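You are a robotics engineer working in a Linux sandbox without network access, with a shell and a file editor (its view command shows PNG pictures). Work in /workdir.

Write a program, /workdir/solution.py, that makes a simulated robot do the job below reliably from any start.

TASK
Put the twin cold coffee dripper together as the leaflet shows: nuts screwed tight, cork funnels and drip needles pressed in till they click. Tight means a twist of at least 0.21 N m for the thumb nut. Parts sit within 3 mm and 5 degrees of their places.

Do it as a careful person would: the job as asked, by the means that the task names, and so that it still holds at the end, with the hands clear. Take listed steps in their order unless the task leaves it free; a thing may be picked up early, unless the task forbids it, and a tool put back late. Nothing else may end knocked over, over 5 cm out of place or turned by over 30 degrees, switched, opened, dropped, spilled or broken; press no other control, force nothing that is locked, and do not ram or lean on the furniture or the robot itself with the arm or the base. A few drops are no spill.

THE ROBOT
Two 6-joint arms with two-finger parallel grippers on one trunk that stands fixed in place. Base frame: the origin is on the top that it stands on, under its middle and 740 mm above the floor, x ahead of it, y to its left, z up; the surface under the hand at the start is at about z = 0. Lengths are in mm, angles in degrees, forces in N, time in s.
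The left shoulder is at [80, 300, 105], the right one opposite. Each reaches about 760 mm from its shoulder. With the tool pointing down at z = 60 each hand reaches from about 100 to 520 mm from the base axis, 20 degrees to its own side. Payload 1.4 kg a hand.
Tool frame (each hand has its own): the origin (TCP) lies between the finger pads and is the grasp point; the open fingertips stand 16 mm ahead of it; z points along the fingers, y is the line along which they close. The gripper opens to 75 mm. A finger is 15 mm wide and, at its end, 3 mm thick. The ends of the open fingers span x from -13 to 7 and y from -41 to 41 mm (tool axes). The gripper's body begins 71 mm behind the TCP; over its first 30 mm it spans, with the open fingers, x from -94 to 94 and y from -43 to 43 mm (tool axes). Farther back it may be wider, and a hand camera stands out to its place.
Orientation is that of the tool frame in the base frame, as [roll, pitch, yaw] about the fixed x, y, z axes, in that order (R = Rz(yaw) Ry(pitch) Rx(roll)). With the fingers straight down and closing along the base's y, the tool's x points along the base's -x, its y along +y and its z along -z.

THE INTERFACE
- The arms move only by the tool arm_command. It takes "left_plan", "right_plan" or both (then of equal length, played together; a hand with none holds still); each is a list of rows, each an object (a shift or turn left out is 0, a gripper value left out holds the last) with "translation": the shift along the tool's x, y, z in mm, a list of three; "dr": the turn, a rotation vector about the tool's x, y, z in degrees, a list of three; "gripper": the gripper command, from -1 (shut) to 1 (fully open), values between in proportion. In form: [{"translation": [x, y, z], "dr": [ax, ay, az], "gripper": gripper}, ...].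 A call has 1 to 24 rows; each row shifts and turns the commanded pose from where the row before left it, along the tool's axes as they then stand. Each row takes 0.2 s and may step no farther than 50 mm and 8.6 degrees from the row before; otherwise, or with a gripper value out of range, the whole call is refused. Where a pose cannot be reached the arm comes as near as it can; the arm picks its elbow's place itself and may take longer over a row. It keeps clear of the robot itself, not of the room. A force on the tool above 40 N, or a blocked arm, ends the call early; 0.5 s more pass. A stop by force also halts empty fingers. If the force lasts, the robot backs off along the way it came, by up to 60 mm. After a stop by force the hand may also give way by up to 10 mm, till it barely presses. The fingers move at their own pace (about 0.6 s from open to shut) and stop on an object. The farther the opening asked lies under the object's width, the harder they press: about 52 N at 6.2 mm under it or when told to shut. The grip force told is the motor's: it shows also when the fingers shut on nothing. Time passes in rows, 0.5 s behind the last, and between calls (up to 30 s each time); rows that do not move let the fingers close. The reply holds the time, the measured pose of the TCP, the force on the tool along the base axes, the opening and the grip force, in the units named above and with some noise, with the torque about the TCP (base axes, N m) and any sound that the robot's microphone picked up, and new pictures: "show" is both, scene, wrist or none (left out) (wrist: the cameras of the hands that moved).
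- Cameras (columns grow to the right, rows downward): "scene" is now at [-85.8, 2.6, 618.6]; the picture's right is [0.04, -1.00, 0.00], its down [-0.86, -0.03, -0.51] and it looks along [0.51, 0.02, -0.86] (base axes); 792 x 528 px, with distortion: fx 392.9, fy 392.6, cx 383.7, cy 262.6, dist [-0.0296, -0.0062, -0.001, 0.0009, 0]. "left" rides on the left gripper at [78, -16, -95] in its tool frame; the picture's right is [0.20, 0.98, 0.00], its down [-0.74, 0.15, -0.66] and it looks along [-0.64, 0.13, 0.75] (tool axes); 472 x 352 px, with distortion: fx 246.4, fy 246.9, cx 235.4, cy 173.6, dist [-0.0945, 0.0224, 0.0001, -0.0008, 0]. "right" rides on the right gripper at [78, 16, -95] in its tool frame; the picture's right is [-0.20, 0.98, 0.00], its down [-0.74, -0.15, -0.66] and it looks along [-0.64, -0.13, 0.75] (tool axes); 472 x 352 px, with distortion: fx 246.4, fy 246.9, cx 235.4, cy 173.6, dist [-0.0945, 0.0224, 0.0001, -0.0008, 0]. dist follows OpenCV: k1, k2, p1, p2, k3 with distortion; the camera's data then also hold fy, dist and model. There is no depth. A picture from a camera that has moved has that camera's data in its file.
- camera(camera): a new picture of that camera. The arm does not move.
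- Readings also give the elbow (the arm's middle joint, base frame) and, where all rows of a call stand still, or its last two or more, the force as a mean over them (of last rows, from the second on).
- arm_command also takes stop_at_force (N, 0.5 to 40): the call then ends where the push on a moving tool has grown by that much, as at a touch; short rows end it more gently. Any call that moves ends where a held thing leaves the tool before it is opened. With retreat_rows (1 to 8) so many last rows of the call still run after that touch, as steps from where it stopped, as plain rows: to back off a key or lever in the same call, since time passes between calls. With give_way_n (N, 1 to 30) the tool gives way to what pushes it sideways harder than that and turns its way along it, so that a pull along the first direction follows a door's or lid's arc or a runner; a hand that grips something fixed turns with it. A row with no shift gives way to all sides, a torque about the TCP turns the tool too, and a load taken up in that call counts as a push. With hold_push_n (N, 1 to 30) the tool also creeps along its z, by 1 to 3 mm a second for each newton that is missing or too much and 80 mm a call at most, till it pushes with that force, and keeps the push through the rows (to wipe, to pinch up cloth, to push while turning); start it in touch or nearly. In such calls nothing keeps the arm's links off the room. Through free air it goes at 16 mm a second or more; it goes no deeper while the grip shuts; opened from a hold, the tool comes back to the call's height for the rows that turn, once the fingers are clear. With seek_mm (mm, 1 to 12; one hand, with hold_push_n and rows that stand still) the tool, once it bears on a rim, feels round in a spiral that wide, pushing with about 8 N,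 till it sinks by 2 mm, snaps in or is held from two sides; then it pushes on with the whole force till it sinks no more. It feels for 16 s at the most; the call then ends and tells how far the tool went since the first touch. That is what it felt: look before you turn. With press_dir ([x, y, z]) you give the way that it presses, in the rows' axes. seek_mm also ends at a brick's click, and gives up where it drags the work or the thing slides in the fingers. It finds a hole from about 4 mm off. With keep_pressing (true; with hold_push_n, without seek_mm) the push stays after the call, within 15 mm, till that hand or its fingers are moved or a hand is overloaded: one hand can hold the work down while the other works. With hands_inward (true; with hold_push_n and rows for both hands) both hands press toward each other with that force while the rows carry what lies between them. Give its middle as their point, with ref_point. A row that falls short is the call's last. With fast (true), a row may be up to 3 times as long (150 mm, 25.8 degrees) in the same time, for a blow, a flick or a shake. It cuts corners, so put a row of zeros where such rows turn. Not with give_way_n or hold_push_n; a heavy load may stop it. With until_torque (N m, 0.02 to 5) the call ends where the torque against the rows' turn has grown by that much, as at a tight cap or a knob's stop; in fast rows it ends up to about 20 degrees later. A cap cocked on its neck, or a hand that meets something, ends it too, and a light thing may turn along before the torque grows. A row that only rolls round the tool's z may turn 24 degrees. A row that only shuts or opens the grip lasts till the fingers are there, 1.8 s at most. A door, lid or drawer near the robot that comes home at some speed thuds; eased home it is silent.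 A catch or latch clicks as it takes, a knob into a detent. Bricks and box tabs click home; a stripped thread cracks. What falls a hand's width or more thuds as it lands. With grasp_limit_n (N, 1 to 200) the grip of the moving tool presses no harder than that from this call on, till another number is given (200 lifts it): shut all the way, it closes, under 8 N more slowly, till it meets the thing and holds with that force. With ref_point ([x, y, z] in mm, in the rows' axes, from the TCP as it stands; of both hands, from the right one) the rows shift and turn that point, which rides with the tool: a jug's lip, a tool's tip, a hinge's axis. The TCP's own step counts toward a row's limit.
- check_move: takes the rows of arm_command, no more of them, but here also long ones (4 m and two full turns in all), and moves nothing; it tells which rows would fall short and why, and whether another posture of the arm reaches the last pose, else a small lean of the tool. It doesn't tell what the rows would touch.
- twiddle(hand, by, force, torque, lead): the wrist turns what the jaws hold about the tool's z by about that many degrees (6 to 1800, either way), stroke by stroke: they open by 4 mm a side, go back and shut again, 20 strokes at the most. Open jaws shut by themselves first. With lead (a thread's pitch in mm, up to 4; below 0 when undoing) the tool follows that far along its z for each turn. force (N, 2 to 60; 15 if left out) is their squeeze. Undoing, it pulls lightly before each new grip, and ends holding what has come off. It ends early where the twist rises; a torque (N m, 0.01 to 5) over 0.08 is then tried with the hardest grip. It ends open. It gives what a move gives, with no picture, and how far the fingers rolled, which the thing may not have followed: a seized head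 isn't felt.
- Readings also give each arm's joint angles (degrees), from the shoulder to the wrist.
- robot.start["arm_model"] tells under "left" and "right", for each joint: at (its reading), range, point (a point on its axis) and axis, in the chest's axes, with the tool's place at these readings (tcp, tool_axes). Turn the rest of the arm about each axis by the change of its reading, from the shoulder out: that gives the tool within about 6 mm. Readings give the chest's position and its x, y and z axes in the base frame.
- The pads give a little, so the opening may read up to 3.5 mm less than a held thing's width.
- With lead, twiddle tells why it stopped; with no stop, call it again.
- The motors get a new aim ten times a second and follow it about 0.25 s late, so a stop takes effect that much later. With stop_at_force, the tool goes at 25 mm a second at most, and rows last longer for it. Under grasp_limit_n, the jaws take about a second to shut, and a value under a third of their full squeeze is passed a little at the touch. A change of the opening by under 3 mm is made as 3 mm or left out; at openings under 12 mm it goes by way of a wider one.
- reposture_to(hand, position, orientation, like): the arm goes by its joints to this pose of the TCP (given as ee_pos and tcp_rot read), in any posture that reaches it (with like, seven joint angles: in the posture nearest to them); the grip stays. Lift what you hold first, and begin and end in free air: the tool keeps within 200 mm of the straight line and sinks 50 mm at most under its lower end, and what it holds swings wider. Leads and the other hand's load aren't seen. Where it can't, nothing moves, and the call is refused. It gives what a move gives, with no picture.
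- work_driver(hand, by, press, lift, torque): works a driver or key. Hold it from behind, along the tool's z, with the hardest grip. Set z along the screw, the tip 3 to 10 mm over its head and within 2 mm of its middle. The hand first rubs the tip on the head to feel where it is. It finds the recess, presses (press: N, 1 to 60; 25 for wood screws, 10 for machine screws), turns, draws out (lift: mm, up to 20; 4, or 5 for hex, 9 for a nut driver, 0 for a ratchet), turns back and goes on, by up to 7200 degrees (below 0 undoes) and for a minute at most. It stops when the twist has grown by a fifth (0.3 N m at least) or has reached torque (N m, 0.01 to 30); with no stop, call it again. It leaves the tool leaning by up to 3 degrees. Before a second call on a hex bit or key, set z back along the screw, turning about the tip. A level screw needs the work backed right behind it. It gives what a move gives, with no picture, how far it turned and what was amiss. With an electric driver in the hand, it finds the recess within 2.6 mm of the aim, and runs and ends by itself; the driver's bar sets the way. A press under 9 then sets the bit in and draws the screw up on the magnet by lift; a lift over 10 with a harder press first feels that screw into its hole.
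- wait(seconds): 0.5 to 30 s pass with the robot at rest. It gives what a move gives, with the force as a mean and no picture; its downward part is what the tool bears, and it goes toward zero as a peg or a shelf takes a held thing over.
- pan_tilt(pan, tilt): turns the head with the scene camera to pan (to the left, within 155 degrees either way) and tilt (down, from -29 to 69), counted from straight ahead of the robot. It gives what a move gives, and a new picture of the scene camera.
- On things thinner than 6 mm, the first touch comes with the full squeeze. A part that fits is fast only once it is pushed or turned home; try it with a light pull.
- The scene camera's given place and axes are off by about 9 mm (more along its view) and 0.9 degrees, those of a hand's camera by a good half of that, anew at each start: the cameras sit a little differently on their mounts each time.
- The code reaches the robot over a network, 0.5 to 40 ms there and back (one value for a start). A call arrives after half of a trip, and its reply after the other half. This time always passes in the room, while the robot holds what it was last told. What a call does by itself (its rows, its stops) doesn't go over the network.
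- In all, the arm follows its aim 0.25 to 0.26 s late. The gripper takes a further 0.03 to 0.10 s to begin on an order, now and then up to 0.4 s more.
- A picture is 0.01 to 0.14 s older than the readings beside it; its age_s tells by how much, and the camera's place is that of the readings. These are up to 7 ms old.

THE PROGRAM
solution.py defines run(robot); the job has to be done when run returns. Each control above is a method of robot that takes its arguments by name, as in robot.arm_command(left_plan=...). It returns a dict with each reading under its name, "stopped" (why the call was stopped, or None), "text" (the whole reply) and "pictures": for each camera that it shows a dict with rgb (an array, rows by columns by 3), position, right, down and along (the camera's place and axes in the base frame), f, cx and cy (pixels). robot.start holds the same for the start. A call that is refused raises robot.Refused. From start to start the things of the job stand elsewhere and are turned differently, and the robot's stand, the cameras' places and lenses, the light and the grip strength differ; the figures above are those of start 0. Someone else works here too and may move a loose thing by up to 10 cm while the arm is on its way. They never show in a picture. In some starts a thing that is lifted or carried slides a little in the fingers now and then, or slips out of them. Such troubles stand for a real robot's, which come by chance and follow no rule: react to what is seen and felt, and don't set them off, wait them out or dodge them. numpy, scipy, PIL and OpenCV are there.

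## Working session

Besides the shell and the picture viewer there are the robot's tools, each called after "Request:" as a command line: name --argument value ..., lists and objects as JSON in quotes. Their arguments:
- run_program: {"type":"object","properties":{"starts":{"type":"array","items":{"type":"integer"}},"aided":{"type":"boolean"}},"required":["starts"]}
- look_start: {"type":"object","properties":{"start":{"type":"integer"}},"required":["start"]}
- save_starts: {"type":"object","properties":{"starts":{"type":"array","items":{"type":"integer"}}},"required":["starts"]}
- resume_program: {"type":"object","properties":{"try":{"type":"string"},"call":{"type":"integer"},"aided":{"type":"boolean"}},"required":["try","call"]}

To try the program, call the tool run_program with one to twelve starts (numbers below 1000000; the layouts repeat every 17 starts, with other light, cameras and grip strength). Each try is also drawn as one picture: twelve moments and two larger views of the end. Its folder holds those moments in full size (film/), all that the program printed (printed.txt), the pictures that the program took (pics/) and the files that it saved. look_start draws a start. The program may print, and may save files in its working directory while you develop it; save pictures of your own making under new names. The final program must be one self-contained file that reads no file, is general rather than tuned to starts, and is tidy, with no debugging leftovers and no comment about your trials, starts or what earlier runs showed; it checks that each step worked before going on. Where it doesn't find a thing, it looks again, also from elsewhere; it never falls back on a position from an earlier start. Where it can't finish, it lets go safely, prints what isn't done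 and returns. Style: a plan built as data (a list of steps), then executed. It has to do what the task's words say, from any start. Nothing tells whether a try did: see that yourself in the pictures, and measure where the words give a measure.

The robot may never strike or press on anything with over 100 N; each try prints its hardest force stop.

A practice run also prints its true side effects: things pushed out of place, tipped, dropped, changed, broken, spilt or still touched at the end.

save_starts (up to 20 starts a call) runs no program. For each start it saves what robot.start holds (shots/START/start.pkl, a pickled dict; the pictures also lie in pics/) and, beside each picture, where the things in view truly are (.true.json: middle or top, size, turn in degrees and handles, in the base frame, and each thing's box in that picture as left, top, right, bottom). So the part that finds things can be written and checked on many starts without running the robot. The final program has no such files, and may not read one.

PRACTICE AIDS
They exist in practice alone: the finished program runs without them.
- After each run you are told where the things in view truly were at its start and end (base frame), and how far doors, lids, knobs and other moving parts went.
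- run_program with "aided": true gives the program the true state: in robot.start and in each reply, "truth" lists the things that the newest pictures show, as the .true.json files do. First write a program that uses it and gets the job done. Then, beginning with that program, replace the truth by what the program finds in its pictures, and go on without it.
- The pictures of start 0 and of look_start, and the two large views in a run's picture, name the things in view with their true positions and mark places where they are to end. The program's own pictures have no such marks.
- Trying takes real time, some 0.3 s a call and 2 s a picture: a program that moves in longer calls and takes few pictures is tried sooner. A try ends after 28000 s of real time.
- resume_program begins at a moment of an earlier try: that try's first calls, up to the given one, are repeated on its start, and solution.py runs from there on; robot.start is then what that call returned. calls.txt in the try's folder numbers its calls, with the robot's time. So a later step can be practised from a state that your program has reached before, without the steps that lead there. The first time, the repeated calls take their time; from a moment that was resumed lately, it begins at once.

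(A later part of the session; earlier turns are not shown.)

View /tmp/m.png

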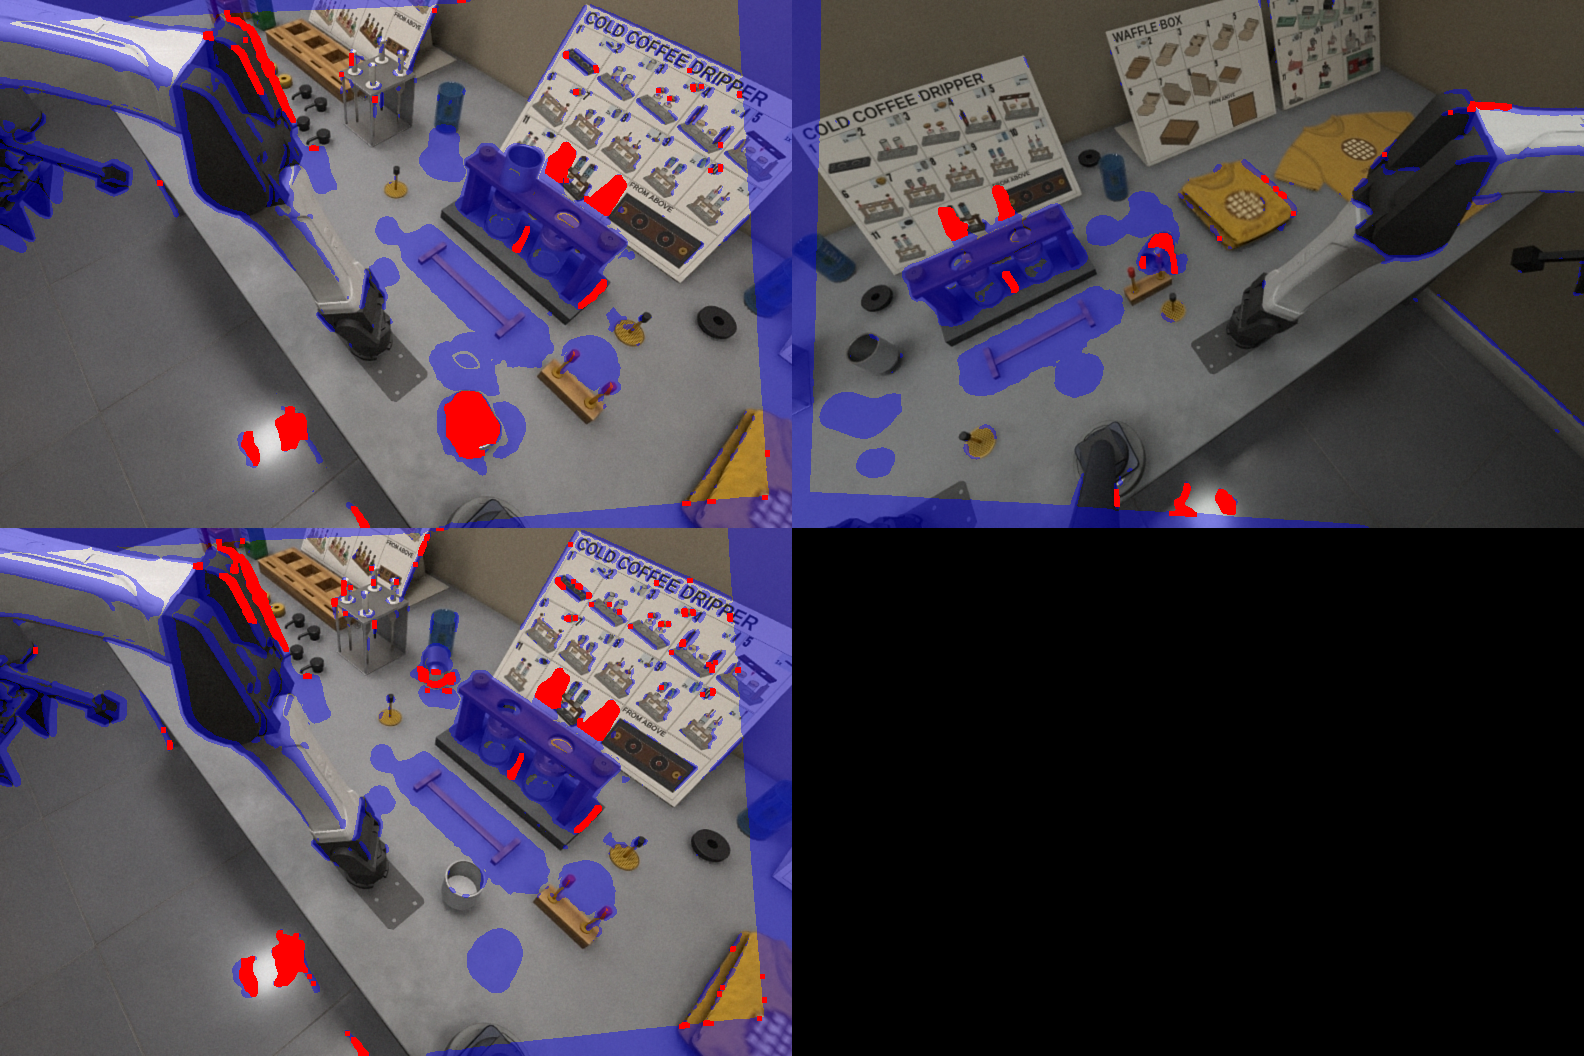

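```bash
cd /workdir; wc -l src/*; cat src/f_survey.py
```

```text
   141 src/a_geometry.py
   180 src/b_shapes.py
   283 src/c_vision.py
   418 src/d_arm.py
   242 src/e_finding.py
   318 src/f_survey.py
   166 src/g_grasping.py
   103 src/h_plan.py
   204 src/i_workplace.py
   557 src/j_job.py
    13 src/z_main.py
  2625 total


# ---------------------------------------------------------------------------
# What stands where
# ---------------------------------------------------------------------------
# Things that lie ready in a fixed arrangement: the height at which each stands, and what it holds.
FIXTURES = {
    "base": (0, []),
    "shelf": (12, []),
    "leg rack": (0, [("leg", shift(0, side * 50, 4)) for side in (1, -1)]),
    "needle rack": (0, [("needle", shift(0, side * 28, 8)) for side in (1, -1)]),
}
LOOSE_KINDS = ("tank", "cork", "filter", "lid", "flask", "cup", "nut")  # these stand on the bare table
FLAT_KINDS = (*FIXTURES, "shelf rest")
SURE = {"cup": 0.46, "flask": 0.31, "leg": 0.46, "tank": 0.42}  # credit from which a find counts, where it is less than usual
VIEW_WOBBLE = [0.6, 0.6, 0.6, 0.12, 0.12, 0.12]  # how far one view may be from what its carrier tells


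def sure(kind):
    return SURE.get(kind, 0.58)


def vacant(places, things, gap):
    """Which places on the table are at least so far from the things."""
    free = np.ones(len(places), bool)
    for thing in things:
        free &= thing.distance(places * [1, 1, 0] + UP * (thing.foot[2] + 0.6 * thing.shape.height)) > gap
    return free


def fit_together(views, things, carriers, reaches, move_things=True):
    """Fit the errors of the cameras' carriers, and the places of the things, to all the views at once."""
    poses = [thing.pose for thing in things]
    freedoms = [[15, 15] + [2] * (not thing.shape.round) for thing in things] if move_things else []
    spreads = [carrier.ERROR_SPREAD for carrier in carriers] + [VIEW_WOBBLE] * len(views) + freedoms
    ends = np.cumsum([len(spread) for spread in spreads])
    last = [None] * len(spreads)

    def assign(values):
        parts = np.split(values, ends[:-1])
        changed = [not np.array_equal(part, old) for part, old in zip(parts, last)]
        last[:] = parts
        for carrier, errors in zip(carriers, parts):
            carrier.errors = errors
        for k, view in enumerate(views, len(carriers)):
            if changed[k] or any(changed[:len(carriers)]):
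                view.pose = view.carrier.camera(view.reading) @ nudge(parts[k])
        for k, (thing, pose, _) in enumerate(zip(things, poses, freedoms), len(carriers) + len(views)):
            if changed[k]:
                thing.pose = pose @ standing(*parts[k][:2], 0, *parts[k][2:])

    start = np.zeros(ends[-1])
    start[:ends[len(carriers) - 1]] = np.concatenate([carrier.errors for carrier in carriers])
    pairs = [(view, thing) for view in views for thing in things if len(view.visible_edges(thing, things)[0]) > 10]
    if pairs:
        adjust(pairs, things, assign, np.concatenate(spreads), reaches, start)


def overall_agreement(view, things, others):
    """The share of all the things' edges that a view bears out."""
    shares, counts = np.transpose([view.agreement(thing, others) for thing in things])
    return shares @ counts / max(counts.sum(), 150)


def locate_camera(view, things, target, spread):
    """Correct the pose of a view by the things that it shows, which lie around a target."""
    poses = [thing.pose for thing in things]
    frame = shift(*target - view.eye) @ view.pose
    step = align([view], things, things, frame, spread, (5, 4, 3, 2), search=True)
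    for thing, pose in zip(things, poses):
        thing.pose = pose
    view.pose = inv(frame @ nudge(step) @ inv(frame)) @ view.pose


def calibrate(arm, views):
    """Set an arm's errors so that they explain where its camera was found to be."""
    def misfit(errors):
        arm.errors = errors
        offs = [difference(view.pose, arm.camera(view.reading), view.eye + 300 * view.pose[:3, 2]) for view in views]
        return np.r_[(np.array(offs) / [2, 2, 2, 0.5, 0.5, 0.5]).ravel(), errors / arm.ERROR_SPREAD]

    arm.errors = least_squares(misfit, arm.errors, max_nfev=8).x


def bare_table(view, things):
    """Which pixels show nothing but the table, and which tell nothing because something known is in front."""
    light, red, blue = cv2.split(cv2.GaussianBlur(view.colours(things), (0, 0), 1.5))
    odd = (np.abs(red) > 0.04) | (np.abs(blue) > 0.05) | (blue - red > 0.04) | (light < -0.7) | (light > 0.4)
    odd |= norm(cv2.GaussianBlur(view.grain, (0, 0), 1.0), axis=2) > 0.5
    known = copy(view)
    known.masked = view.masked.copy()
    for thing in things + ROBOT_BODY[1:]:
        known.mask_hull(apply(thing.pose, thing.shape.surface), 7)
    covered = known.masked > 0
    wide = cv2.morphologyEx(np.uint8(~odd | covered), cv2.MORPH_OPEN, cv2.getStructuringElement(cv2.MORPH_ELLIPSE, (15, 15)))
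    return (cv2.dilate(wide * ~covered, np.ones((5, 5))) > 0) & ~covered, covered


class Clutter:
    """Whatever else stands on the table: columns on the places that are not bare, as high as they could be."""

    CELL, CORNER, COUNT = 10.0, np.array([0.0, -900.0, 0.0]), (86, 181, 46)
    TALLEST = 190.0  # in the working area; behind it the leaflets rise higher, leaning back
    BACK, SLOPE = 510.0, 2.2

    def __init__(self, views, things, furniture):
        self.furniture = furniture  # things of a known shape that count as clutter
        points = self.CORNER + self.CELL * np.moveaxis(np.indices(self.COUNT), 0, -1)
        clear, seen = np.zeros((2, *self.COUNT), bool)
        for view in views:
            bare, covered = bare_table(view, things)
            pixels, shown = view.spots(points)
            clear |= shown & (sample(np.float32(bare), pixels) > 0.5)
            seen |= shown & (sample(np.float32(covered), pixels) < 0.5)
        x, height = points[:, :1, :1, 0], points[..., 2]
        taken = ndimage.binary_opening(seen[..., 0] & ~clear[..., 0] & (x[..., 0] > 50), np.ones((3, 3)))
        taken |= ndimage.binary_closing(taken, np.ones((1, 14))) & ~clear[..., 0] & (x[..., 0] > self.BACK)
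        possible = taken[..., None] & ~clear & (height <= np.where(x > self.BACK, self.SLOPE * (x - self.BACK), self.TALLEST))
        solid = np.cumsum(possible[..., ::-1], -1)[..., ::-1] > 0
        for thing in furniture:
            solid |= thing.distance(points) < 0
        self.field = self.CELL * (ndimage.distance_transform_edt(~solid) - ndimage.distance_transform_edt(solid))

    def near(self, points, reach):
        return points[..., 0] > 0

    def distance(self, points):
        index = np.moveaxis((points - self.CORNER) / self.CELL, -1, 0)
        return ndimage.map_coordinates(self.field, index, order=1, mode="nearest") - self.CELL / 2


class Changes:
    """Where scene views differ from earlier ones that were taken from the same poses."""

    def __init__(self, pairs, things):
        self.things, self.maps, self.spots = opaque(things), [], []  # spots: (place, area) of whatever is new and not known
        for earlier, view in pairs:
            view.pose, view.masked = earlier.pose, view.masked | earlier.masked
            change = cv2.GaussianBlur(20 * (np.sqrt(np.float32(view.rgb) + 8) - np.sqrt(np.float32(earlier.rgb) + 8)), (0, 0), 2.0)
            light = change.mean(2)
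            changed = (np.abs(light) > 8) | (norm(change - light[..., None], axis=2) > 3.5)
            self.maps.append((view, cv2.blur(np.float32(changed), (9, 9))))
            bare, covered = bare_table(view, [thing for thing in things if thing.kind not in ("base", "leg rack", "needle rack")])
            new = cv2.morphologyEx(np.uint8(changed & ~bare & ~covered), cv2.MORPH_OPEN, np.ones((5, 5)))
            labels, count = ndimage.label(cv2.dilate(new, np.ones((7, 7))))
            for label in range(1, count + 1):
                pixels = np.argwhere(new * (labels == label))[:, ::-1]
                place = view.on_level(pixels.mean(0), 15)[0]
                if on_table(place):
                    self.spots.append((place, len(pixels) * (norm(place - view.eye) / view.focal[0]) ** 2))
            DEV("changes", view, changed, new)

    def none_at(self, points):
        """Which points are seen to look as they did."""
        return np.any([view.unhidden(points, self.things) & (sample(share, view.project(points)) < 0.1) for view, share in self.maps], 0)


class World:
    """The things on the table, as far as they have been seen."""

    def __init__(self):
        self.things = []
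        self.hints = []  # (credit, thing, eye) for places that deserve a closer look
        self.lost_at = None  # where the last thing went missing
        self.searched = True  # since then
        self.lost_kinds = set()  # parts of these kinds may have landed on their heads
        self.overviews = []  # scene views from before anything was touched
        self.first_seen = []  # the things as they stood when they were found
        self.surveyed = {}  # the poses of the fixtures at the end of the survey, by kind
        self.clutter = None
        self.fitted = {}  # by kind and place

    def of_kind(self, kind):
        return [thing for thing in self.things if thing.kind == kind]

    @property
    def base(self):
        return self.of_kind("base")[0]

    def seat(self, kind, place):
        return self.base.pose @ shift(0, place, SEATS[kind].height)

    def missing(self, kinds=LOOSE_KINDS):
        return [kind for kind in kinds if len(self.of_kind(kind)) < len(SEATS[kind].places)]

    def level_at(self, place):
        """The height of the top of whatever is under a place."""
        heights = np.arange(0, place[2], 3.0)
        column = np.c_[np.tile(place[:2], (len(heights), 1)), heights]
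        return heights[np.min([thing.distance(column) for thing in self.things], 0) < 4].max(initial=0.0)

    def on_base(self, thing):
        return self.base.distance(thing.middle * [1, 1, 0] + 10 * UP) < 10

    def astray(self, thing):
        """Whether a part that is not fitted lies in the way, or does not stand straight."""
        return tilt_of(thing.pose) > 0.5 or self.on_base(thing)

    def near_base(self, places, reach=500):
        return np.abs(apply(inv(self.base.pose), places)[..., 1]) < reach

    def add(self, thing):
        self.things.append(thing)
        self.first_seen.append(thing if thing.kind in FIXTURES else copy(thing))

    def lose(self, thing):
        DEV("lost", thing.kind, thing.foot)
        self.things.remove(thing)
        self.lost_kinds.add(thing.kind)
        self.lost_at, self.searched, self.hints = thing.middle, False, []

    def map_clutter(self):
        self.clutter = Clutter(self.overviews, self.first_seen, self.find_stand())

    def find_stand(self):
        """The wire stand of the kit to the left, which is too airy to show as clutter; in a list that is empty if it is not there."""
        frame = Thing("frame", self.base.pose @ shift(y=420), Shape([Block(53, 53, 0, 135)]))
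        align(self.overviews, [frame], self.first_seen, frame.pose, [25, 25, 0, 0, 0, 2], search=True)
        DEV("stand", inv(self.base.pose)[:2] @ frame.pose[:, 3], [view.bears_out(frame, self.first_seen) for view in self.overviews])
        return [Thing("pump stand", frame.pose)] * any(view.bears_out(frame, self.first_seen) > 0.25 for view in self.overviews)

    def find_fixtures(self, view, least):
        """Add the fixtures that a scene view shows with the least credit or more; tells whether all are known now."""
        colours = view.colours(self.things)
        for kind, (z, contents) in FIXTURES.items():
            if self.of_kind(kind):
                continue
            if kind == "base":
                yaws, wanted = np.arange(-45, 46, 3.0), on_table
            else:
                yaws = yaw_of(self.base.pose) + np.arange(-24, 25, 3.0)
                wanted = lambda places: self.near_base(places) & vacant(places, self.things, 15)
            finds = find(view, colours, kind, [standing(0, 0, z, yaw) for yaw in yaws], wanted, self.things, most=3)
            DEV("fixture", kind, [(score, thing.foot) for score, thing in finds])
            if not finds or finds[0][0] < least + 0.17 * (kind == "base"):  # the camera is calibrated on the base
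                return False
            fixture = finds[0][1]
            for thing in [fixture] + [Thing(name, fixture.pose @ place) for name, place in contents]:
                self.add(thing)
            fit_together([view], self.things, [view.carrier], (3, 2, 1.5))
        return True

    def find_missing(self, view):
        """Add the loose things that a view shows and that are not known yet; a faint one has to be seen from two sides."""
        colours = view.colours(self.things) if self.missing() else None
        for kind in self.missing():
            wanted = lambda places: self.near_base(places) & vacant(places, self.things + ROBOT_BODY, 12)
            for credit, thing in find(view, colours, kind, [np.eye(4)], wanted, self.things):
                if credit < 0.6 * sure(kind) or not vacant(thing.foot[None], self.things, 12)[0]:
                    continue
                hinted = any(other.kind == kind and norm(other.foot - thing.foot) < 12 and norm(eye - view.eye) > 80 for _, other, eye in self.hints)
                hinted &= kind in SURE or kind not in self.lost_kinds  # or else it may be faint because it has tipped over
                if (hinted or credit > sure(kind)) and kind in self.missing():
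                    DEV("found", kind, thing.foot, credit)
                    self.add(thing)
                else:
                    self.hints.append((credit / sure(kind), thing, view.eye))

    def trust_hint(self, kind):
        """As a last resort, count the likeliest of the doubtful finds as a missing part."""
        hints = [hint for hint in self.hints if hint[1].kind == kind and vacant(hint[1].middle[None], self.things, 12)[0]]
        if hints:
            self.things.append(max(hints, key=lambda hint: hint[0])[1])

    def find_fallen(self, view, kind):
        """What in a view could be a missing part, wherever and however it has come to rest, with its share of a sure credit; best first."""
        colours = view.colours(self.things)

        def free(middles):
            room = np.min([thing.distance(middles) for thing in self.things + ROBOT_BODY], 0)
            return (room > 3) & view.unhidden(middles, opaque(self.things))

        finds = find(view, colours, kind, all_stances(kind, 0), free, self.things)
        for flat in self.things:
            top = flat.foot[2] + flat.shape.height
            if flat.kind in FLAT_KINDS and flat.distance(np.r_[self.lost_at[:2], top]) < 70:
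                over = lambda middles: free(middles) & (flat.distance(middles * [1, 1, 0] + top * UP) < 3)
                finds += find(view, colours, kind, all_stances(kind, top), over, self.things, most=3)
        homes = [self.of_kind(rack)[0].pose @ place for rack in FIXTURES for held, place in FIXTURES[rack][1] if held == kind]
        for pose in homes + [self.seat(kind, place) for place in SEATS[kind].places]:
            if all(norm(pose[:3, 3] - other.foot) > 20 for other in self.of_kind(kind)):
                thing = Thing(kind, pose)
                finds.append((refit(view.suited_to(kind), likeness(colours, kind), thing, self.things) or 0.0, thing))
        finds.sort(key=lambda item: -item[0])
        DEV("fallen", kind, [(round(credit, 2), thing.middle, round(tilt_of(thing.pose))) for credit, thing in finds[:4]])
        return [(credit / sure(kind), thing) for credit, thing in finds if credit > 0.6 * sure(kind)]

    def review(self, view, things):
        """Bring the places of things up to date with a view, and lose those that are gone; tells whether all were as known."""
        colours, as_known = view.colours(self.things), True
        for thing in things:
            trial = copy(thing)
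            others = [other for other in self.things if other is not thing]
            if view.unhidden(apply(thing.pose, LOOKS[thing.kind].probes), others).mean() < 0.7:
                continue
            credit = refit(view.suited_to(thing.kind), likeness(colours, thing.kind), trial, others, spread=5)
            DEV("review", thing.kind, thing.foot, trial.foot - thing.foot, credit)
            if credit is not None and credit > 0.6 * sure(thing.kind):
                as_known &= norm(trial.foot - thing.foot) < 8
                thing.pose = trial.pose
            elif credit is not None and credit < 0.4 * sure(thing.kind):
                as_known = False
                self.lose(thing)
        return as_known

    def next_look(self, kinds, views, tried):
        """Where to look for missing things: at the best hint, or where the views show least of the table."""
        for _, thing, _ in sorted(self.hints, key=lambda hint: -hint[0]):
            if thing.kind in kinds and vacant(thing.foot[None], self.things, 12)[0] and all(norm(place - thing.foot) > 40 for place in tried):
                return thing.foot
        places = np.array([(x, y, 10) for x in range(-30, 740, 20) for y in range(-780, 781, 20)], float)
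        places = places[self.near_base(places, 420) & vacant(places, self.things + ROBOT_BODY, 20)]
        looks = sum(view.unhidden(places, self.things) * min(1, 450 / norm(view.eye - places, axis=1).min()) for view in views)
        looks = looks + sum(norm(places - place, axis=1) < 70 for place in tried)
        need = np.exp(-3.0 * looks) * np.where(self.clutter.distance(places) > -25, 1, 0.02)
        if self.lost_at is not None:
            need *= 1 + 40 * np.exp(-(norm((places - self.lost_at)[:, :2], axis=1) / 120) ** 4)
        return places[(np.exp(-norm(places[:, None] - places, axis=2) / 60) @ need).argmax()]
```

```bash
cd /workdir; cat src/i_*.py; cat src/e_*.py
```

```text
# ---------------------------------------------------------------------------
# Getting about, and looking around
# ---------------------------------------------------------------------------
CAMERA_DOUBT = [2, 2, 2, 0.3, 0.3, 0.3]  # how far off a calibrated camera may still be
BORNE_OUT = 0.85  # the share of its usual credit that an examined part needs


class Workplace:
    """The robot at its table. One arm works at a time; the other is parked behind its shoulder."""

    def __init__(self, robot):
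        self.robot, self.world = robot, World()
        self.arms = [Arm(robot, name) for name in SIDES]
        self.head = Head(robot, self.arms)

    @property
    def arm(self):
        return self.arms[0]

    def use(self, arm):
        if arm is not self.arm:
            self.park()
            self.arms.reverse()

    def park(self):
        self.go(PARKED[self.arm.side], rest=0)

    def clearance(self, arm, opening=FULL_OPENING):
        cargo = apply(arm.grip, arm.load.shape.surface) if arm.load else None
        return Clearance(arm, self.world.things, self.world.clutter, arm.opening if arm.load else max(opening, arm.opening), cargo)

    def go(self, posture, opening=None, **options):
        """Take the arm to a posture by a free way, halting briefly at each corner."""
        route = find_route(self.arm.aim, within_range(posture), self.clearance(self.arm, opening or 0))
        DEV("route", len(route), posture)
        self.arm.bias = np.zeros(6)
        return self.arm.follow(np.repeat(route, 2, 0)[:-1], opening, **options)

    def go_and_look(self, posture, opening=None):
        return self.arm.view(self.go(posture, opening, rest=2, show="wrist"))

    def viewpoint(self, arm, target, distance, postures=(), eyes=()):
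        """The best posture from which a hand's camera sees a place, and its merit; unlike some postures, and away from some eyes."""
        grids = np.meshgrid(np.arange(0, 360, 20.0), [20.0, 35.0, 50.0, 65.0, 80.0], np.arange(0, 360, 30.0), [0.0, 50.0, 100.0])
        azimuth, elevation, roll, further = (grid.ravel() for grid in grids)
        cameras = shift(*target) @ turn(Z, azimuth) @ turn(Y, 90 + elevation)
        sights = cameras[:, :3, 2].copy()
        cameras[:, :3, 3] -= (distance + further)[:, None] * sights
        cameras = cameras @ turn(Z, roll) @ turn(X, -15)
        joints = arm.joints_for(cameras @ inv(arm.mount))
        merits = 0.5 * elevation - 0.03 * travel(joints, arm.aim) - 0.4 * further
        if len(postures):
            merits += 0.6 * np.min([np.minimum(norm((joints - other)[:, 3:], axis=1), 70) for other in postures], 0)
        if len(eyes):
            merits += 70 * np.min([np.minimum(norm(sights - (target - eye) / norm(target - eye), axis=1), 0.8) for eye in eyes], 0)
        usable, clearance = np.flatnonzero((arm.margin(joints) > 4) & (elevation > 30 - 0.1 * target[2])), self.clearance(arm)
        for k in usable[np.argsort(-merits[usable])]:
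            hidden = any(thing.hides(target[None], cameras[k, :3, 3])[0] for thing in self.world.things + ROBOT_BODY
                         if thing.distance(target) > 0)
            if not hidden and (clearance(joints[k]) > TRAVEL_ROOM + 15).all():
                return merits[k], joints[k]
        return NO_MERIT, None

    def look_at(self, target, distance, earlier=()):
        """A picture of a place by the hand that is better placed for it, from another side than earlier ones; None where there is none."""
        options = [(*self.viewpoint(arm, target, distance, eyes=[view.eye for view in earlier]), arm) for arm in self.arms]
        _, posture, arm = max(options, key=lambda option: option[0] + 12 * (option[2] is self.arm))
        if posture is not None:
            self.use(arm)
            return self.go_and_look(posture, FULL_OPENING)

    def look_from_head(self, target):
        self.park()
        view = self.head.look(np.degrees(np.arctan2(target[1], target[0] + 40)))
        locate_camera(view, self.world.things, self.world.base.foot, CAMERA_DOUBT)
        return view

    def survey(self):
        """Find out where things are, and where the hands and cameras truly are."""
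        world = self.world
        for arm in self.arms:
            mounted = arm.find_camera_mount(self.robot.start)
            arm.resync()
            arm.follow([np.r_[arm.aim[0], TRAVEL_POSTURE[1:]], np.r_[90 * arm.side, TRAVEL_POSTURE[1:]], PARKED[arm.side]], FULL_OPENING)
            if not mounted:
                arm.find_camera_mount(self.robot.camera(camera=arm.name))
        overview, views = self.find_fixtures()
        world.find_missing(overview)
        fit_together([overview], world.things, [self.head], (3, 2, 1.5))
        for view in views:
            if view is not overview:
                view.pose = self.head.camera(view.reading)
                locate_camera(view, world.things, world.base.foot, CAMERA_DOUBT)
                world.find_missing(view)
        world.overviews = views
        world.map_clutter()
        DEV("view", "overview", overview, world.things, world.things)
        close_ups = []
        for arm in sorted(self.arms, key=lambda arm: arm.side * world.base.foot[1]):
            self.use(arm)
            close_ups += self.calibration_views()
        fit_together([overview] + close_ups, world.things, [self.head, *self.arms], (4, 3, 2, 2, 1.5, 1.5))
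        for view in views:
            if view is not overview:
                locate_camera(view, world.things, world.base.foot, CAMERA_DOUBT)
        for view in close_ups:
            DEV("view", "calibration", view, world.things, world.things)
            world.find_missing(view)
        self.search(views + close_ups)
        world.map_clutter()
        world.surveyed = {thing.kind: thing.pose for thing in world.things if thing.kind in FIXTURES}
        DEV("world", self)

    def find_fixtures(self):
        """Look over the table till the fixtures are found. Returns the view that showed the last of them, and its like."""
        pan, first_tilt = self.robot.start["head pan, tilt"]
        for tilt, least in (first_tilt, 0.5), (52, 0.44), (60, 0.34):
            views = [self.head.look(pan + aside, tilt) for aside in (0, -35, 35)]
            for view, depth in product(views, (0, -16, 16, -32, 32)):  # by which the camera may be off along its view
                if not self.world.things:
                    self.head.errors[Z] = depth
                elif depth:
                    continue
                view.pose = self.head.camera(view.reading)
                if self.world.find_fixtures(view, least):
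                    return view, views
        raise Trouble("the base, the shelf and the racks are not all to be seen")

    def calibration_views(self):
        """Calibrate the arm at work on three views of the base from different sides."""
        arm, things, target = self.arm, self.world.things, self.world.base.foot + 20 * UP
        views, tried = [], []
        for distance in (340, 300, 260, 320, 280, 340):
            _, posture = self.viewpoint(arm, target, distance, tried)
            if posture is None:
                continue
            tried.append(posture)
            view = self.go_and_look(posture)
            locate_camera(view, things, target, [9, 9, 6, 1.5, 1.5, 1.5] if views else [26, 26, 14, 4, 4, 4])
            DEV("calibration", arm.name, overall_agreement(view, things, things))
            if overall_agreement(view, things, things) > 0.3:
                views.append(view)
                calibrate(arm, views)
            if len(views) == 3:
                return views
        raise Trouble(f"the {arm.name} hand's camera does not make out the base")

    def search(self, views=()):
        """Look around for the missing parts; if one has been lost, there first, and also for fallen ones."""
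        world, views, tried, doubted = self.world, list(views), [], []
        for number in range(16):
            missing = world.missing(SEATS)
            if not missing:
                break
            if world.lost_at is not None and number == 1:
                view = self.look_from_head(world.lost_at)
            else:
                place = world.lost_at if world.lost_at is not None and number == 0 else world.next_look(missing, views, tried)
                tried.append(np.r_[place[:2], world.level_at(place) + 15])
                DEV("search", missing, tried[-1])
                view = self.look_at(tried[-1], 230, views[-2:])
            if view:
                views.append(view)
                world.find_missing(view)
                DEV("view", "search", view, world.things, world.things)
                for kind in world.missing(SEATS) if world.lost_at is not None else ():
                    self.follow_up(world.find_fallen(view, kind), doubted)
        world.searched = True

    def follow_up(self, finds, doubted):
        """Examine the likeliest of some finds that have not been doubted before, and keep the first that is borne out."""
        for _ in range(2):
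            glimpse, find = next((item for item in finds if all(norm(item[1].middle - place) > 20 for place in doubted)), (0, None))
            if find:
                doubted.append(find.middle)
                try:
                    seen, credit = self.examine(find)
                except Trouble:
                    continue
                if max(credit, 1.1 * np.sqrt(max(credit, 0) * glimpse)) > BORNE_OUT:
                    return self.world.things.append(seen)
                if credit > 0.6:
                    self.world.hints.append((credit, seen, self.arm.camera(self.arm.joints)[:3, 3]))

    def examine(self, thing):
        """A copy of a part as pictures from two sides show it, and its credit as a share of that which makes a find sure."""
        others, views = [other for other in self.world.things if other is not thing], []
        top = np.r_[thing.middle[:2], apply(thing.pose, thing.shape.surface)[:, 2].max() - 2]
        for _ in range(2):
            view = self.look_at(top, 150 + 0.6 * thing.shape.extent, views)
            if view:
                locate_camera(view, others, top, CAMERA_DOUBT)
                views.append(view)
        if not views:
            raise Trouble(f"neither hand's camera gets a view of the {thing.kind}")
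        fallen_nut = thing.kind == "nut" and thing not in self.world.things
        seen = fit_freely(views, stance_by_outline(views, thing, others) if fallen_nut else thing, others)
        credit = overall_credit(views, seen, others)
        DEV("examined", thing.kind, thing.middle, seen.middle, tilt_of(seen.pose), credit)
        DEV("truth", self.arm, seen)
        [DEV("view", "examine", view, [seen], others) for view in views]
        return seen, credit / sure(thing.kind)


# ---------------------------------------------------------------------------
# Finding things in a picture by their colour and their edges
# ---------------------------------------------------------------------------
def ring(radius, *heights):
    return np.array([(radius * np.cos(a), radius * np.sin(a), z) for z in heights for a in np.arange(0, 2 * np.pi, 0.9)])


def strips(x, y, z):
    return np.array([(a, b, z) for a in (-x, x) for b in np.linspace(-y, y, 4)], float)


@dataclass(frozen=True)
class Look:
    """Points on a thing, and the colour that they show in the terms of View.colours()."""
    probes: np.ndarray
    colour: tuple
    spread: tuple
    glint: tuple = None  # a second colour and its spread


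BRASS_GLINT = (0.45, 0.08, 0.45), (0.25, 0.12, 0.25)
ROOM_MIRRORED = (-0.45, 0.035, 0.06), (0.25, 0.02, 0.035)
LOOKS = {
    "base": Look(strips(42, 132, 24), (-0.41, -0.01, -0.01), (0.15, 0.03, 0.03)),
    "shelf": Look(strips(24, 122, 10), (-0.38, 0.24, 0.17), (0.25, 0.07, 0.08)),
    "leg rack": Look(strips(28, 25, 18), (-0.20, 0.27, 0.44), (0.30, 0.06, 0.12)),
    "needle rack": Look(strips(9, 38, 24), (-0.17, 0.27, 0.43), (0.30, 0.06, 0.12)),
    "leg": Look(ring(4, 35, 95), (-1.05, 0.32, 0.30), (0.45, 0.09, 0.10)),
    "needle": Look(ring(2, 78), (-0.90, 1.17, 0.14), (0.50, 0.35, 0.20)),
    "tank": Look(ring(18, 25, 75), (-0.75, -0.33, -0.29), (0.35, 0.12, 0.12)),
    "cork": Look(ring(19, 15), (0.07, 0.235, 0.435), (0.25, 0.05, 0.07)),
    "filter": Look(ring(16, 3), (-0.30, 0.23, 0.82), (0.35, 0.07, 0.25), BRASS_GLINT),
    "nut": Look(ring(8, 15), (-0.20, 0.22, 0.87), (0.55, 0.08, 0.22), BRASS_GLINT),
    "lid": Look(ring(19, 15), (-0.88, 0.02, 0.0), (0.35, 0.05, 0.05)),
    "cup": Look(ring(17, 30, 55), (-0.30, 0.008, 0.01), (0.70, 0.025, 0.035), ROOM_MIRRORED),
    "flask": Look(ring(16, 12, 50), (-0.17, -0.038, 0.03), (0.25, 0.02, 0.025)),
}


def likeness(colours, kind):
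    look = LOOKS[kind]
    shades = filter(None, [(look.colour, look.spread), look.glint])
    return np.exp(-0.5 * np.min([(((colours - np.float32(mean)) / np.float32(spread)) ** 2).sum(-1) for mean, spread in shades], 0))


def candidates(view, tint, kind, stance, places, tiles):
    """The best place in each tile of the picture for a thing in one stance, as (score, pose)."""
    probes = apply(stance, LOOKS[kind].probes)
    keep = np.flatnonzero(sum(sample(tint, view.project(places + probe)) for probe in probes[::3]) > 0.25 * len(probes[::3]))
    colour = sample(tint, view.project(places[keep, None] + probes)).mean(1)
    keep, colour = keep[colour > 0.3], colour[colour > 0.3]
    found = []
    for tile in np.unique(tiles[keep]):
        here = tiles[keep] == tile
        spots = places[keep[here]]
        middle = spots.mean(0)
        thing = Thing(kind, shift(*middle) @ stance)
        spacing = max(thing.shape.extent / 14, 4 * norm(middle - view.eye) / view.focal[0])
        points, directions = thing.edges(view.eye, spacing)
        scores = view.alignment(points + (spots - middle)[:, None], view.normals(points, directions)).mean(1) * np.sqrt(colour[here])
        found.append((scores.max(), shift(*spots[scores.argmax()]) @ stance))
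    return found


def overlap(view, thing, others):
    """From 0 to 1, how well a nut's outline matches the patch of brass that shows there. Its edges tell little while it lies."""
    grid = thing.middle + np.mgrid[-24:25:1.2, -24:25:1.2].reshape(2, -1).T @ view.pose[:3, :2].T
    grid = grid[view.unhidden(grid, others)]
    red, green, blue = sample(np.float32(view.rgb), view.project(grid)).T + 6
    brass, inside = (green > 1.35 * blue) & (red > green), thing.hides(2 * grid - view.eye, view.eye, 0)
    if brass.any() and inside.any():
        grid -= np.clip(grid[brass].mean(0) - grid[inside].mean(0), -7, 7)
        inside = thing.hides(2 * grid - view.eye, view.eye, 0)
    return (brass & inside).sum() / max((brass | inside).sum(), 150)


def credit_for(view, tint, thing, others):
    """From 0 to 1, how well a picture bears a thing out; None if too little of it shows."""
    probes = apply(thing.pose, LOOKS[thing.kind].probes)
    shown = view.unhidden(probes, others)
    if shown.mean() < 0.4 or len(view.visible_edges(thing, others)[0]) < 12:
        return None
    colour = max(sample(tint, view.project(probes[shown])).mean(), 0.12)  # in the hand's shadow the colour tells little
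    glass = 0.45 * max(view.tinting(thing, others) - 0.25, 0) if thing.kind == "flask" else 0.0  # its edges may be very faint
    outline = overlap(view, thing, others) ** 3 if thing.kind == "nut" and abs(thing.pose[Z, Z]) < 0.5 else 0.0
    return max(view.bears_out(thing, others) * colour ** 0.25 + glass, outline)


def opaque(things, but=None):
    return [thing for thing in things if thing is not but and not thing.shape.clear]


def refit(view, tint, thing, others, spread=4.0):
    """Move a thing onto its edges, keeping its level, and tell its credit."""
    others, level = opaque(others, thing), thing.foot[2]
    if credit_for(view, tint, thing, others) is None:
        return None
    align([view], [thing], others, shift(*thing.middle), [spread, spread, min(spread * thing.shape.extent / 60, 5), 0, 0, 3 * thing.directed],
          (4, 3, 2, 1.5), search=spread > 4)
    credit, sight = credit_for(view, tint, thing, others), thing.middle - view.eye
    thing.pose = shift(*(level - thing.foot[2]) * np.r_[sight[:2] / min(sight[2], -0.5 * norm(sight)), 1]) @ thing.pose
    return credit


def find(view, colours, kind, stances, wanted, others, most=6):
    """Things of a kind that the picture shows with their middles where wanted() holds, best first, as (credit, thing)."""
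    view, tint = view.suited_to(kind), likeness(colours, kind)
    pixels = view.pixel_grid(2)
    pixels = pixels[sample(cv2.dilate(tint, np.ones((15, 15))), pixels) > 0.2]
    found, levels = [], {}
    for stance in stances if len(pixels) else ():
        middle = apply(stance, LOOKS[kind].probes.mean(0)).round()
        if middle[2] not in levels:
            middles = view.on_level(pixels, middle[2])
            keep = on_table(middles)
            keep[keep] = wanted(middles[keep]) & view.shows(middles[keep])
            levels[middle[2]] = middles[keep], (pixels[keep] // 48) @ [1, 100]
        middles, tiles = levels[middle[2]]
        found += candidates(view, tint, kind, stance, middles - middle, tiles)
    things = []
    for _, pose in sorted(found, key=lambda item: -item[0]):
        if len(things) < most and all(norm(pose[:3, 3] - thing.foot) > 15 for thing in things):
            things.append(Thing(kind, pose))
    return sorted([(refit(view, tint, thing, others) or 0.0, thing) for thing in things], key=lambda item: -item[0])


def pinpoint(views, thing, others):
    """The pose of a thing in terms of the arm that took some pictures of it, whose idea of the table's level may be off."""
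    seen = thing.close_up()
    align([view.suited_to(thing.kind) for view in views], [seen], [other for other in others if other is not thing],
          shift(*thing.middle), [3, 3, 1.2, 0, 0, 2 * thing.directed], (4, 3, 2, 1.5), search=thing.shape.clear)
    DEV("pinpoint", seen.foot - thing.foot)
    return seen.pose


# ---------------------------------------------------------------------------
# Things that have fallen, or have slid between the fingers
# ---------------------------------------------------------------------------
FALLEN_TILTS = {"flask": (90, 180), "cork": (85, 180), "leg": (90,), "nut": (90, 180), "cup": (90, 56, 74, 180), "filter": (107,),
                "tank": (90, 180), "needle": (91.5,), "lid": (85, 180)}
TIPPING_TILTS = {"cork": (85,), "lid": (85,), "nut": (28, 104)}  # let go like this, they tip over towards standing
LYING = 45.0  # the least tilt of a part that lies


def righting_tilts(kind):
    """The tilts at which a fallen part may be left on its way to standing, the nearest to that first."""
    fallen = FALLEN_TILTS.get(kind, ())
    tilts = TIPPING_TILTS.get(kind, fallen[:1]) + (180,) * (180 in fallen)
    return tilts if min(tilts, default=LYING) < LYING else (0, *tilts)


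def resting(kind, tilt, yaw, level=0.0):
    """The pose of a thing that rests on a level, with its middle over the origin."""
    thing = Thing(kind, turn(Z, yaw) @ turn(X, tilt))
    return shift(*-thing.middle[:2], level - apply(thing.pose, thing.shape.surface)[:, 2].min() * (tilt > 0)) @ thing.pose


def all_stances(kind, level):
    """The ways in which a thing may have come to rest."""
    shape = SHAPES[kind]
    step = 5 if shape.extent > 100 else 10
    return ([resting(kind, 0, yaw, level) for yaw in range(0, 1 if shape.round else 180, step)]
            + [resting(kind, tilt, yaw, level) for tilt in FALLEN_TILTS.get(kind, ()) for yaw in range(0, 360 if tilt < 180 else 1, step)])


def stance_by_outline(views, nut, others):
    """A copy of a fallen nut that rests as its outline in some pictures tells."""
    level = apply(nut.pose, nut.shape.surface)[:, 2].min()
    trials = [Thing("nut", shift(*nut.middle[:2]) @ stance) for stance in all_stances("nut", level)]
    return max([nut] + trials, key=lambda trial: np.mean([overlap(view, trial, others) for view in views]) + 0.015 * trial.upright)


def closed_end(view, thing):
    """Above zero where a glass vessel is more tinted at its foot, as it is by its bottom, than at its mouth."""
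    discs = [apply(thing.pose, np.vstack([ring(radius, z) for radius in (5, 10, 15, 19)])) for z in (1, thing.shape.height - 1)]
    if not all(view.shows(disc).mean() > 0.5 for disc in discs):
        return 0.0
    colours, tint = view.colours([])[..., 1:], np.array(LOOKS[thing.kind].colour[1:])
    foot, mouth = (np.median(sample(colours, view.project(disc[view.shows(disc)])) @ tint) / (tint @ tint) for disc in discs)
    return foot - mouth


def fit_freely(views, thing, others):
    """A copy of a thing in the pose that fits some pictures best: tilted as it is thought to be, unless it clearly is not."""
    views, frame, trials = [view.suited_to(thing.kind) for view in views], shift(*thing.middle), []
    for yaw in (0,) if thing.upright else (0, 180):  # a lying thing may be the other way round
        for spread, trust in ([4, 4, 1.5, 0, 0, 4 * thing.directed], 1.08), ([4, 4, 4, 4, 4, 4], 1), ([7, 7, 8, 12, 12, 6], 1):
            trial = thing.close_up(frame @ turn(Z, yaw) @ inv(frame) @ thing.pose)
            align(views, [trial], others, frame, np.minimum(spread, 700 / thing.shape.extent), (4, 3, 2, 1.5), search=True)
            support = sum(view.support(trial, others) for view in views)
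            tint = sum(closed_end(view, trial) for view in views if thing.shape.clear and not thing.upright)
            outline = sum(overlap(view, trial, others) for view in views if thing.kind == "nut" and not thing.upright)
            trials.append((trust * (support + 60) + 40 * tint + 300 * outline, trial))
            DEV("free", yaw, trial.middle, tilt_of(trial.pose), support, tint, outline)
    return Thing(thing.kind, max(trials, key=lambda trial: trial[0])[1].pose)


def correct_way_up(views, thing, others):
    """Take a thing that stands on one end to stand on the other, if some pictures clearly speak for that; tells whether they do."""
    if 180 not in FALLEN_TILTS.get(thing.kind, ()) or abs(thing.pose[Z, Z]) < 0.9:
        return False
    views, others, fits = [view.suited_to(thing.kind) for view in views], [other for other in others if other is not thing], []
    turned = thing.pose @ shift(z=thing.shape.height) @ turn(X, 180)
    for trial in thing.close_up(), thing.close_up(turned):
        align(views, [trial], others, shift(*trial.middle), [3, 3, 1.2, 0, 0, 0], (4, 3, 2, 1.5), search=True)
        fits.append(np.sum([(view.support(trial, others), view.bears_out(trial, others)) for view in views], 0))
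    DEV("way up", tilt_of(thing.pose), *fits)
    if (fits[1] > fits[0] * [1, 0.8] + [24, 0]).all():
        thing.pose = turned
    return thing.pose is turned


def overall_credit(views, thing, others):
    credits = [credit_for(view.suited_to(thing.kind), likeness(view.colours(others), thing.kind), thing, opaque(others)) for view in views]
    return np.mean([credit for credit in credits if credit is not None] or [0.0])


def find_slide(view, thing, pads, others):
    """A copy of a held thing where it would be had it slid down or swung between the pads, and what speaks for that."""
    view, axis, across = view.suited_to(thing.kind), thing.pose[:3, 2], pads[:3, 1]
    frame = shift(*pads[:3, 3])
    frame[:3, :3] = Rotation.from_matrix(np.c_[np.cross(across, axis), across, axis]).as_matrix()
    reach = min(34, thing.shape.height + 6 - (pads[:3, 3] - thing.foot) @ axis)
    steps = np.array([(aside, 0, -down, 0, swing, 0) for aside in (-2, 0, 2) for down in np.arange(-4, max(reach, 4)) for swing in range(-14, 15, 2)])
    rates = view.rate(*thing.edges(view.eye, np.clip(thing.shape.extent / 50, 1.2, 3)), frame, steps, 1.0)

    def slight(step):
        return (np.abs(step[..., 2]) < 2.8) & (np.abs(step[..., 4]) < 3.5)

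    def fitted(choice):
        start = steps[np.where(choice, rates, -np.inf).argmax()]
        choice &= norm((steps - start) / [5, 1, 3, 1, 5, 1], axis=1) > 1
        trial = Thing(thing.kind, frame @ nudge(start) @ inv(frame) @ thing.pose)
        step = start + align([view], [trial], others, frame, [0.6, 0.5, 0.6, 0.5, 1, 0.5], (2, 1.5))
        return view.support(trial, others), step, trial

    steady, others_left = fitted(slight(steps)), ~slight(steps)
    support, step, slid = max((fitted(others_left) for _ in range(3)), key=lambda fit: fit[0])
    DEV("inhand", steady[1], steady[0], step, support)
    return slid, 0.0 if slight(step) else support - steady[0]
```

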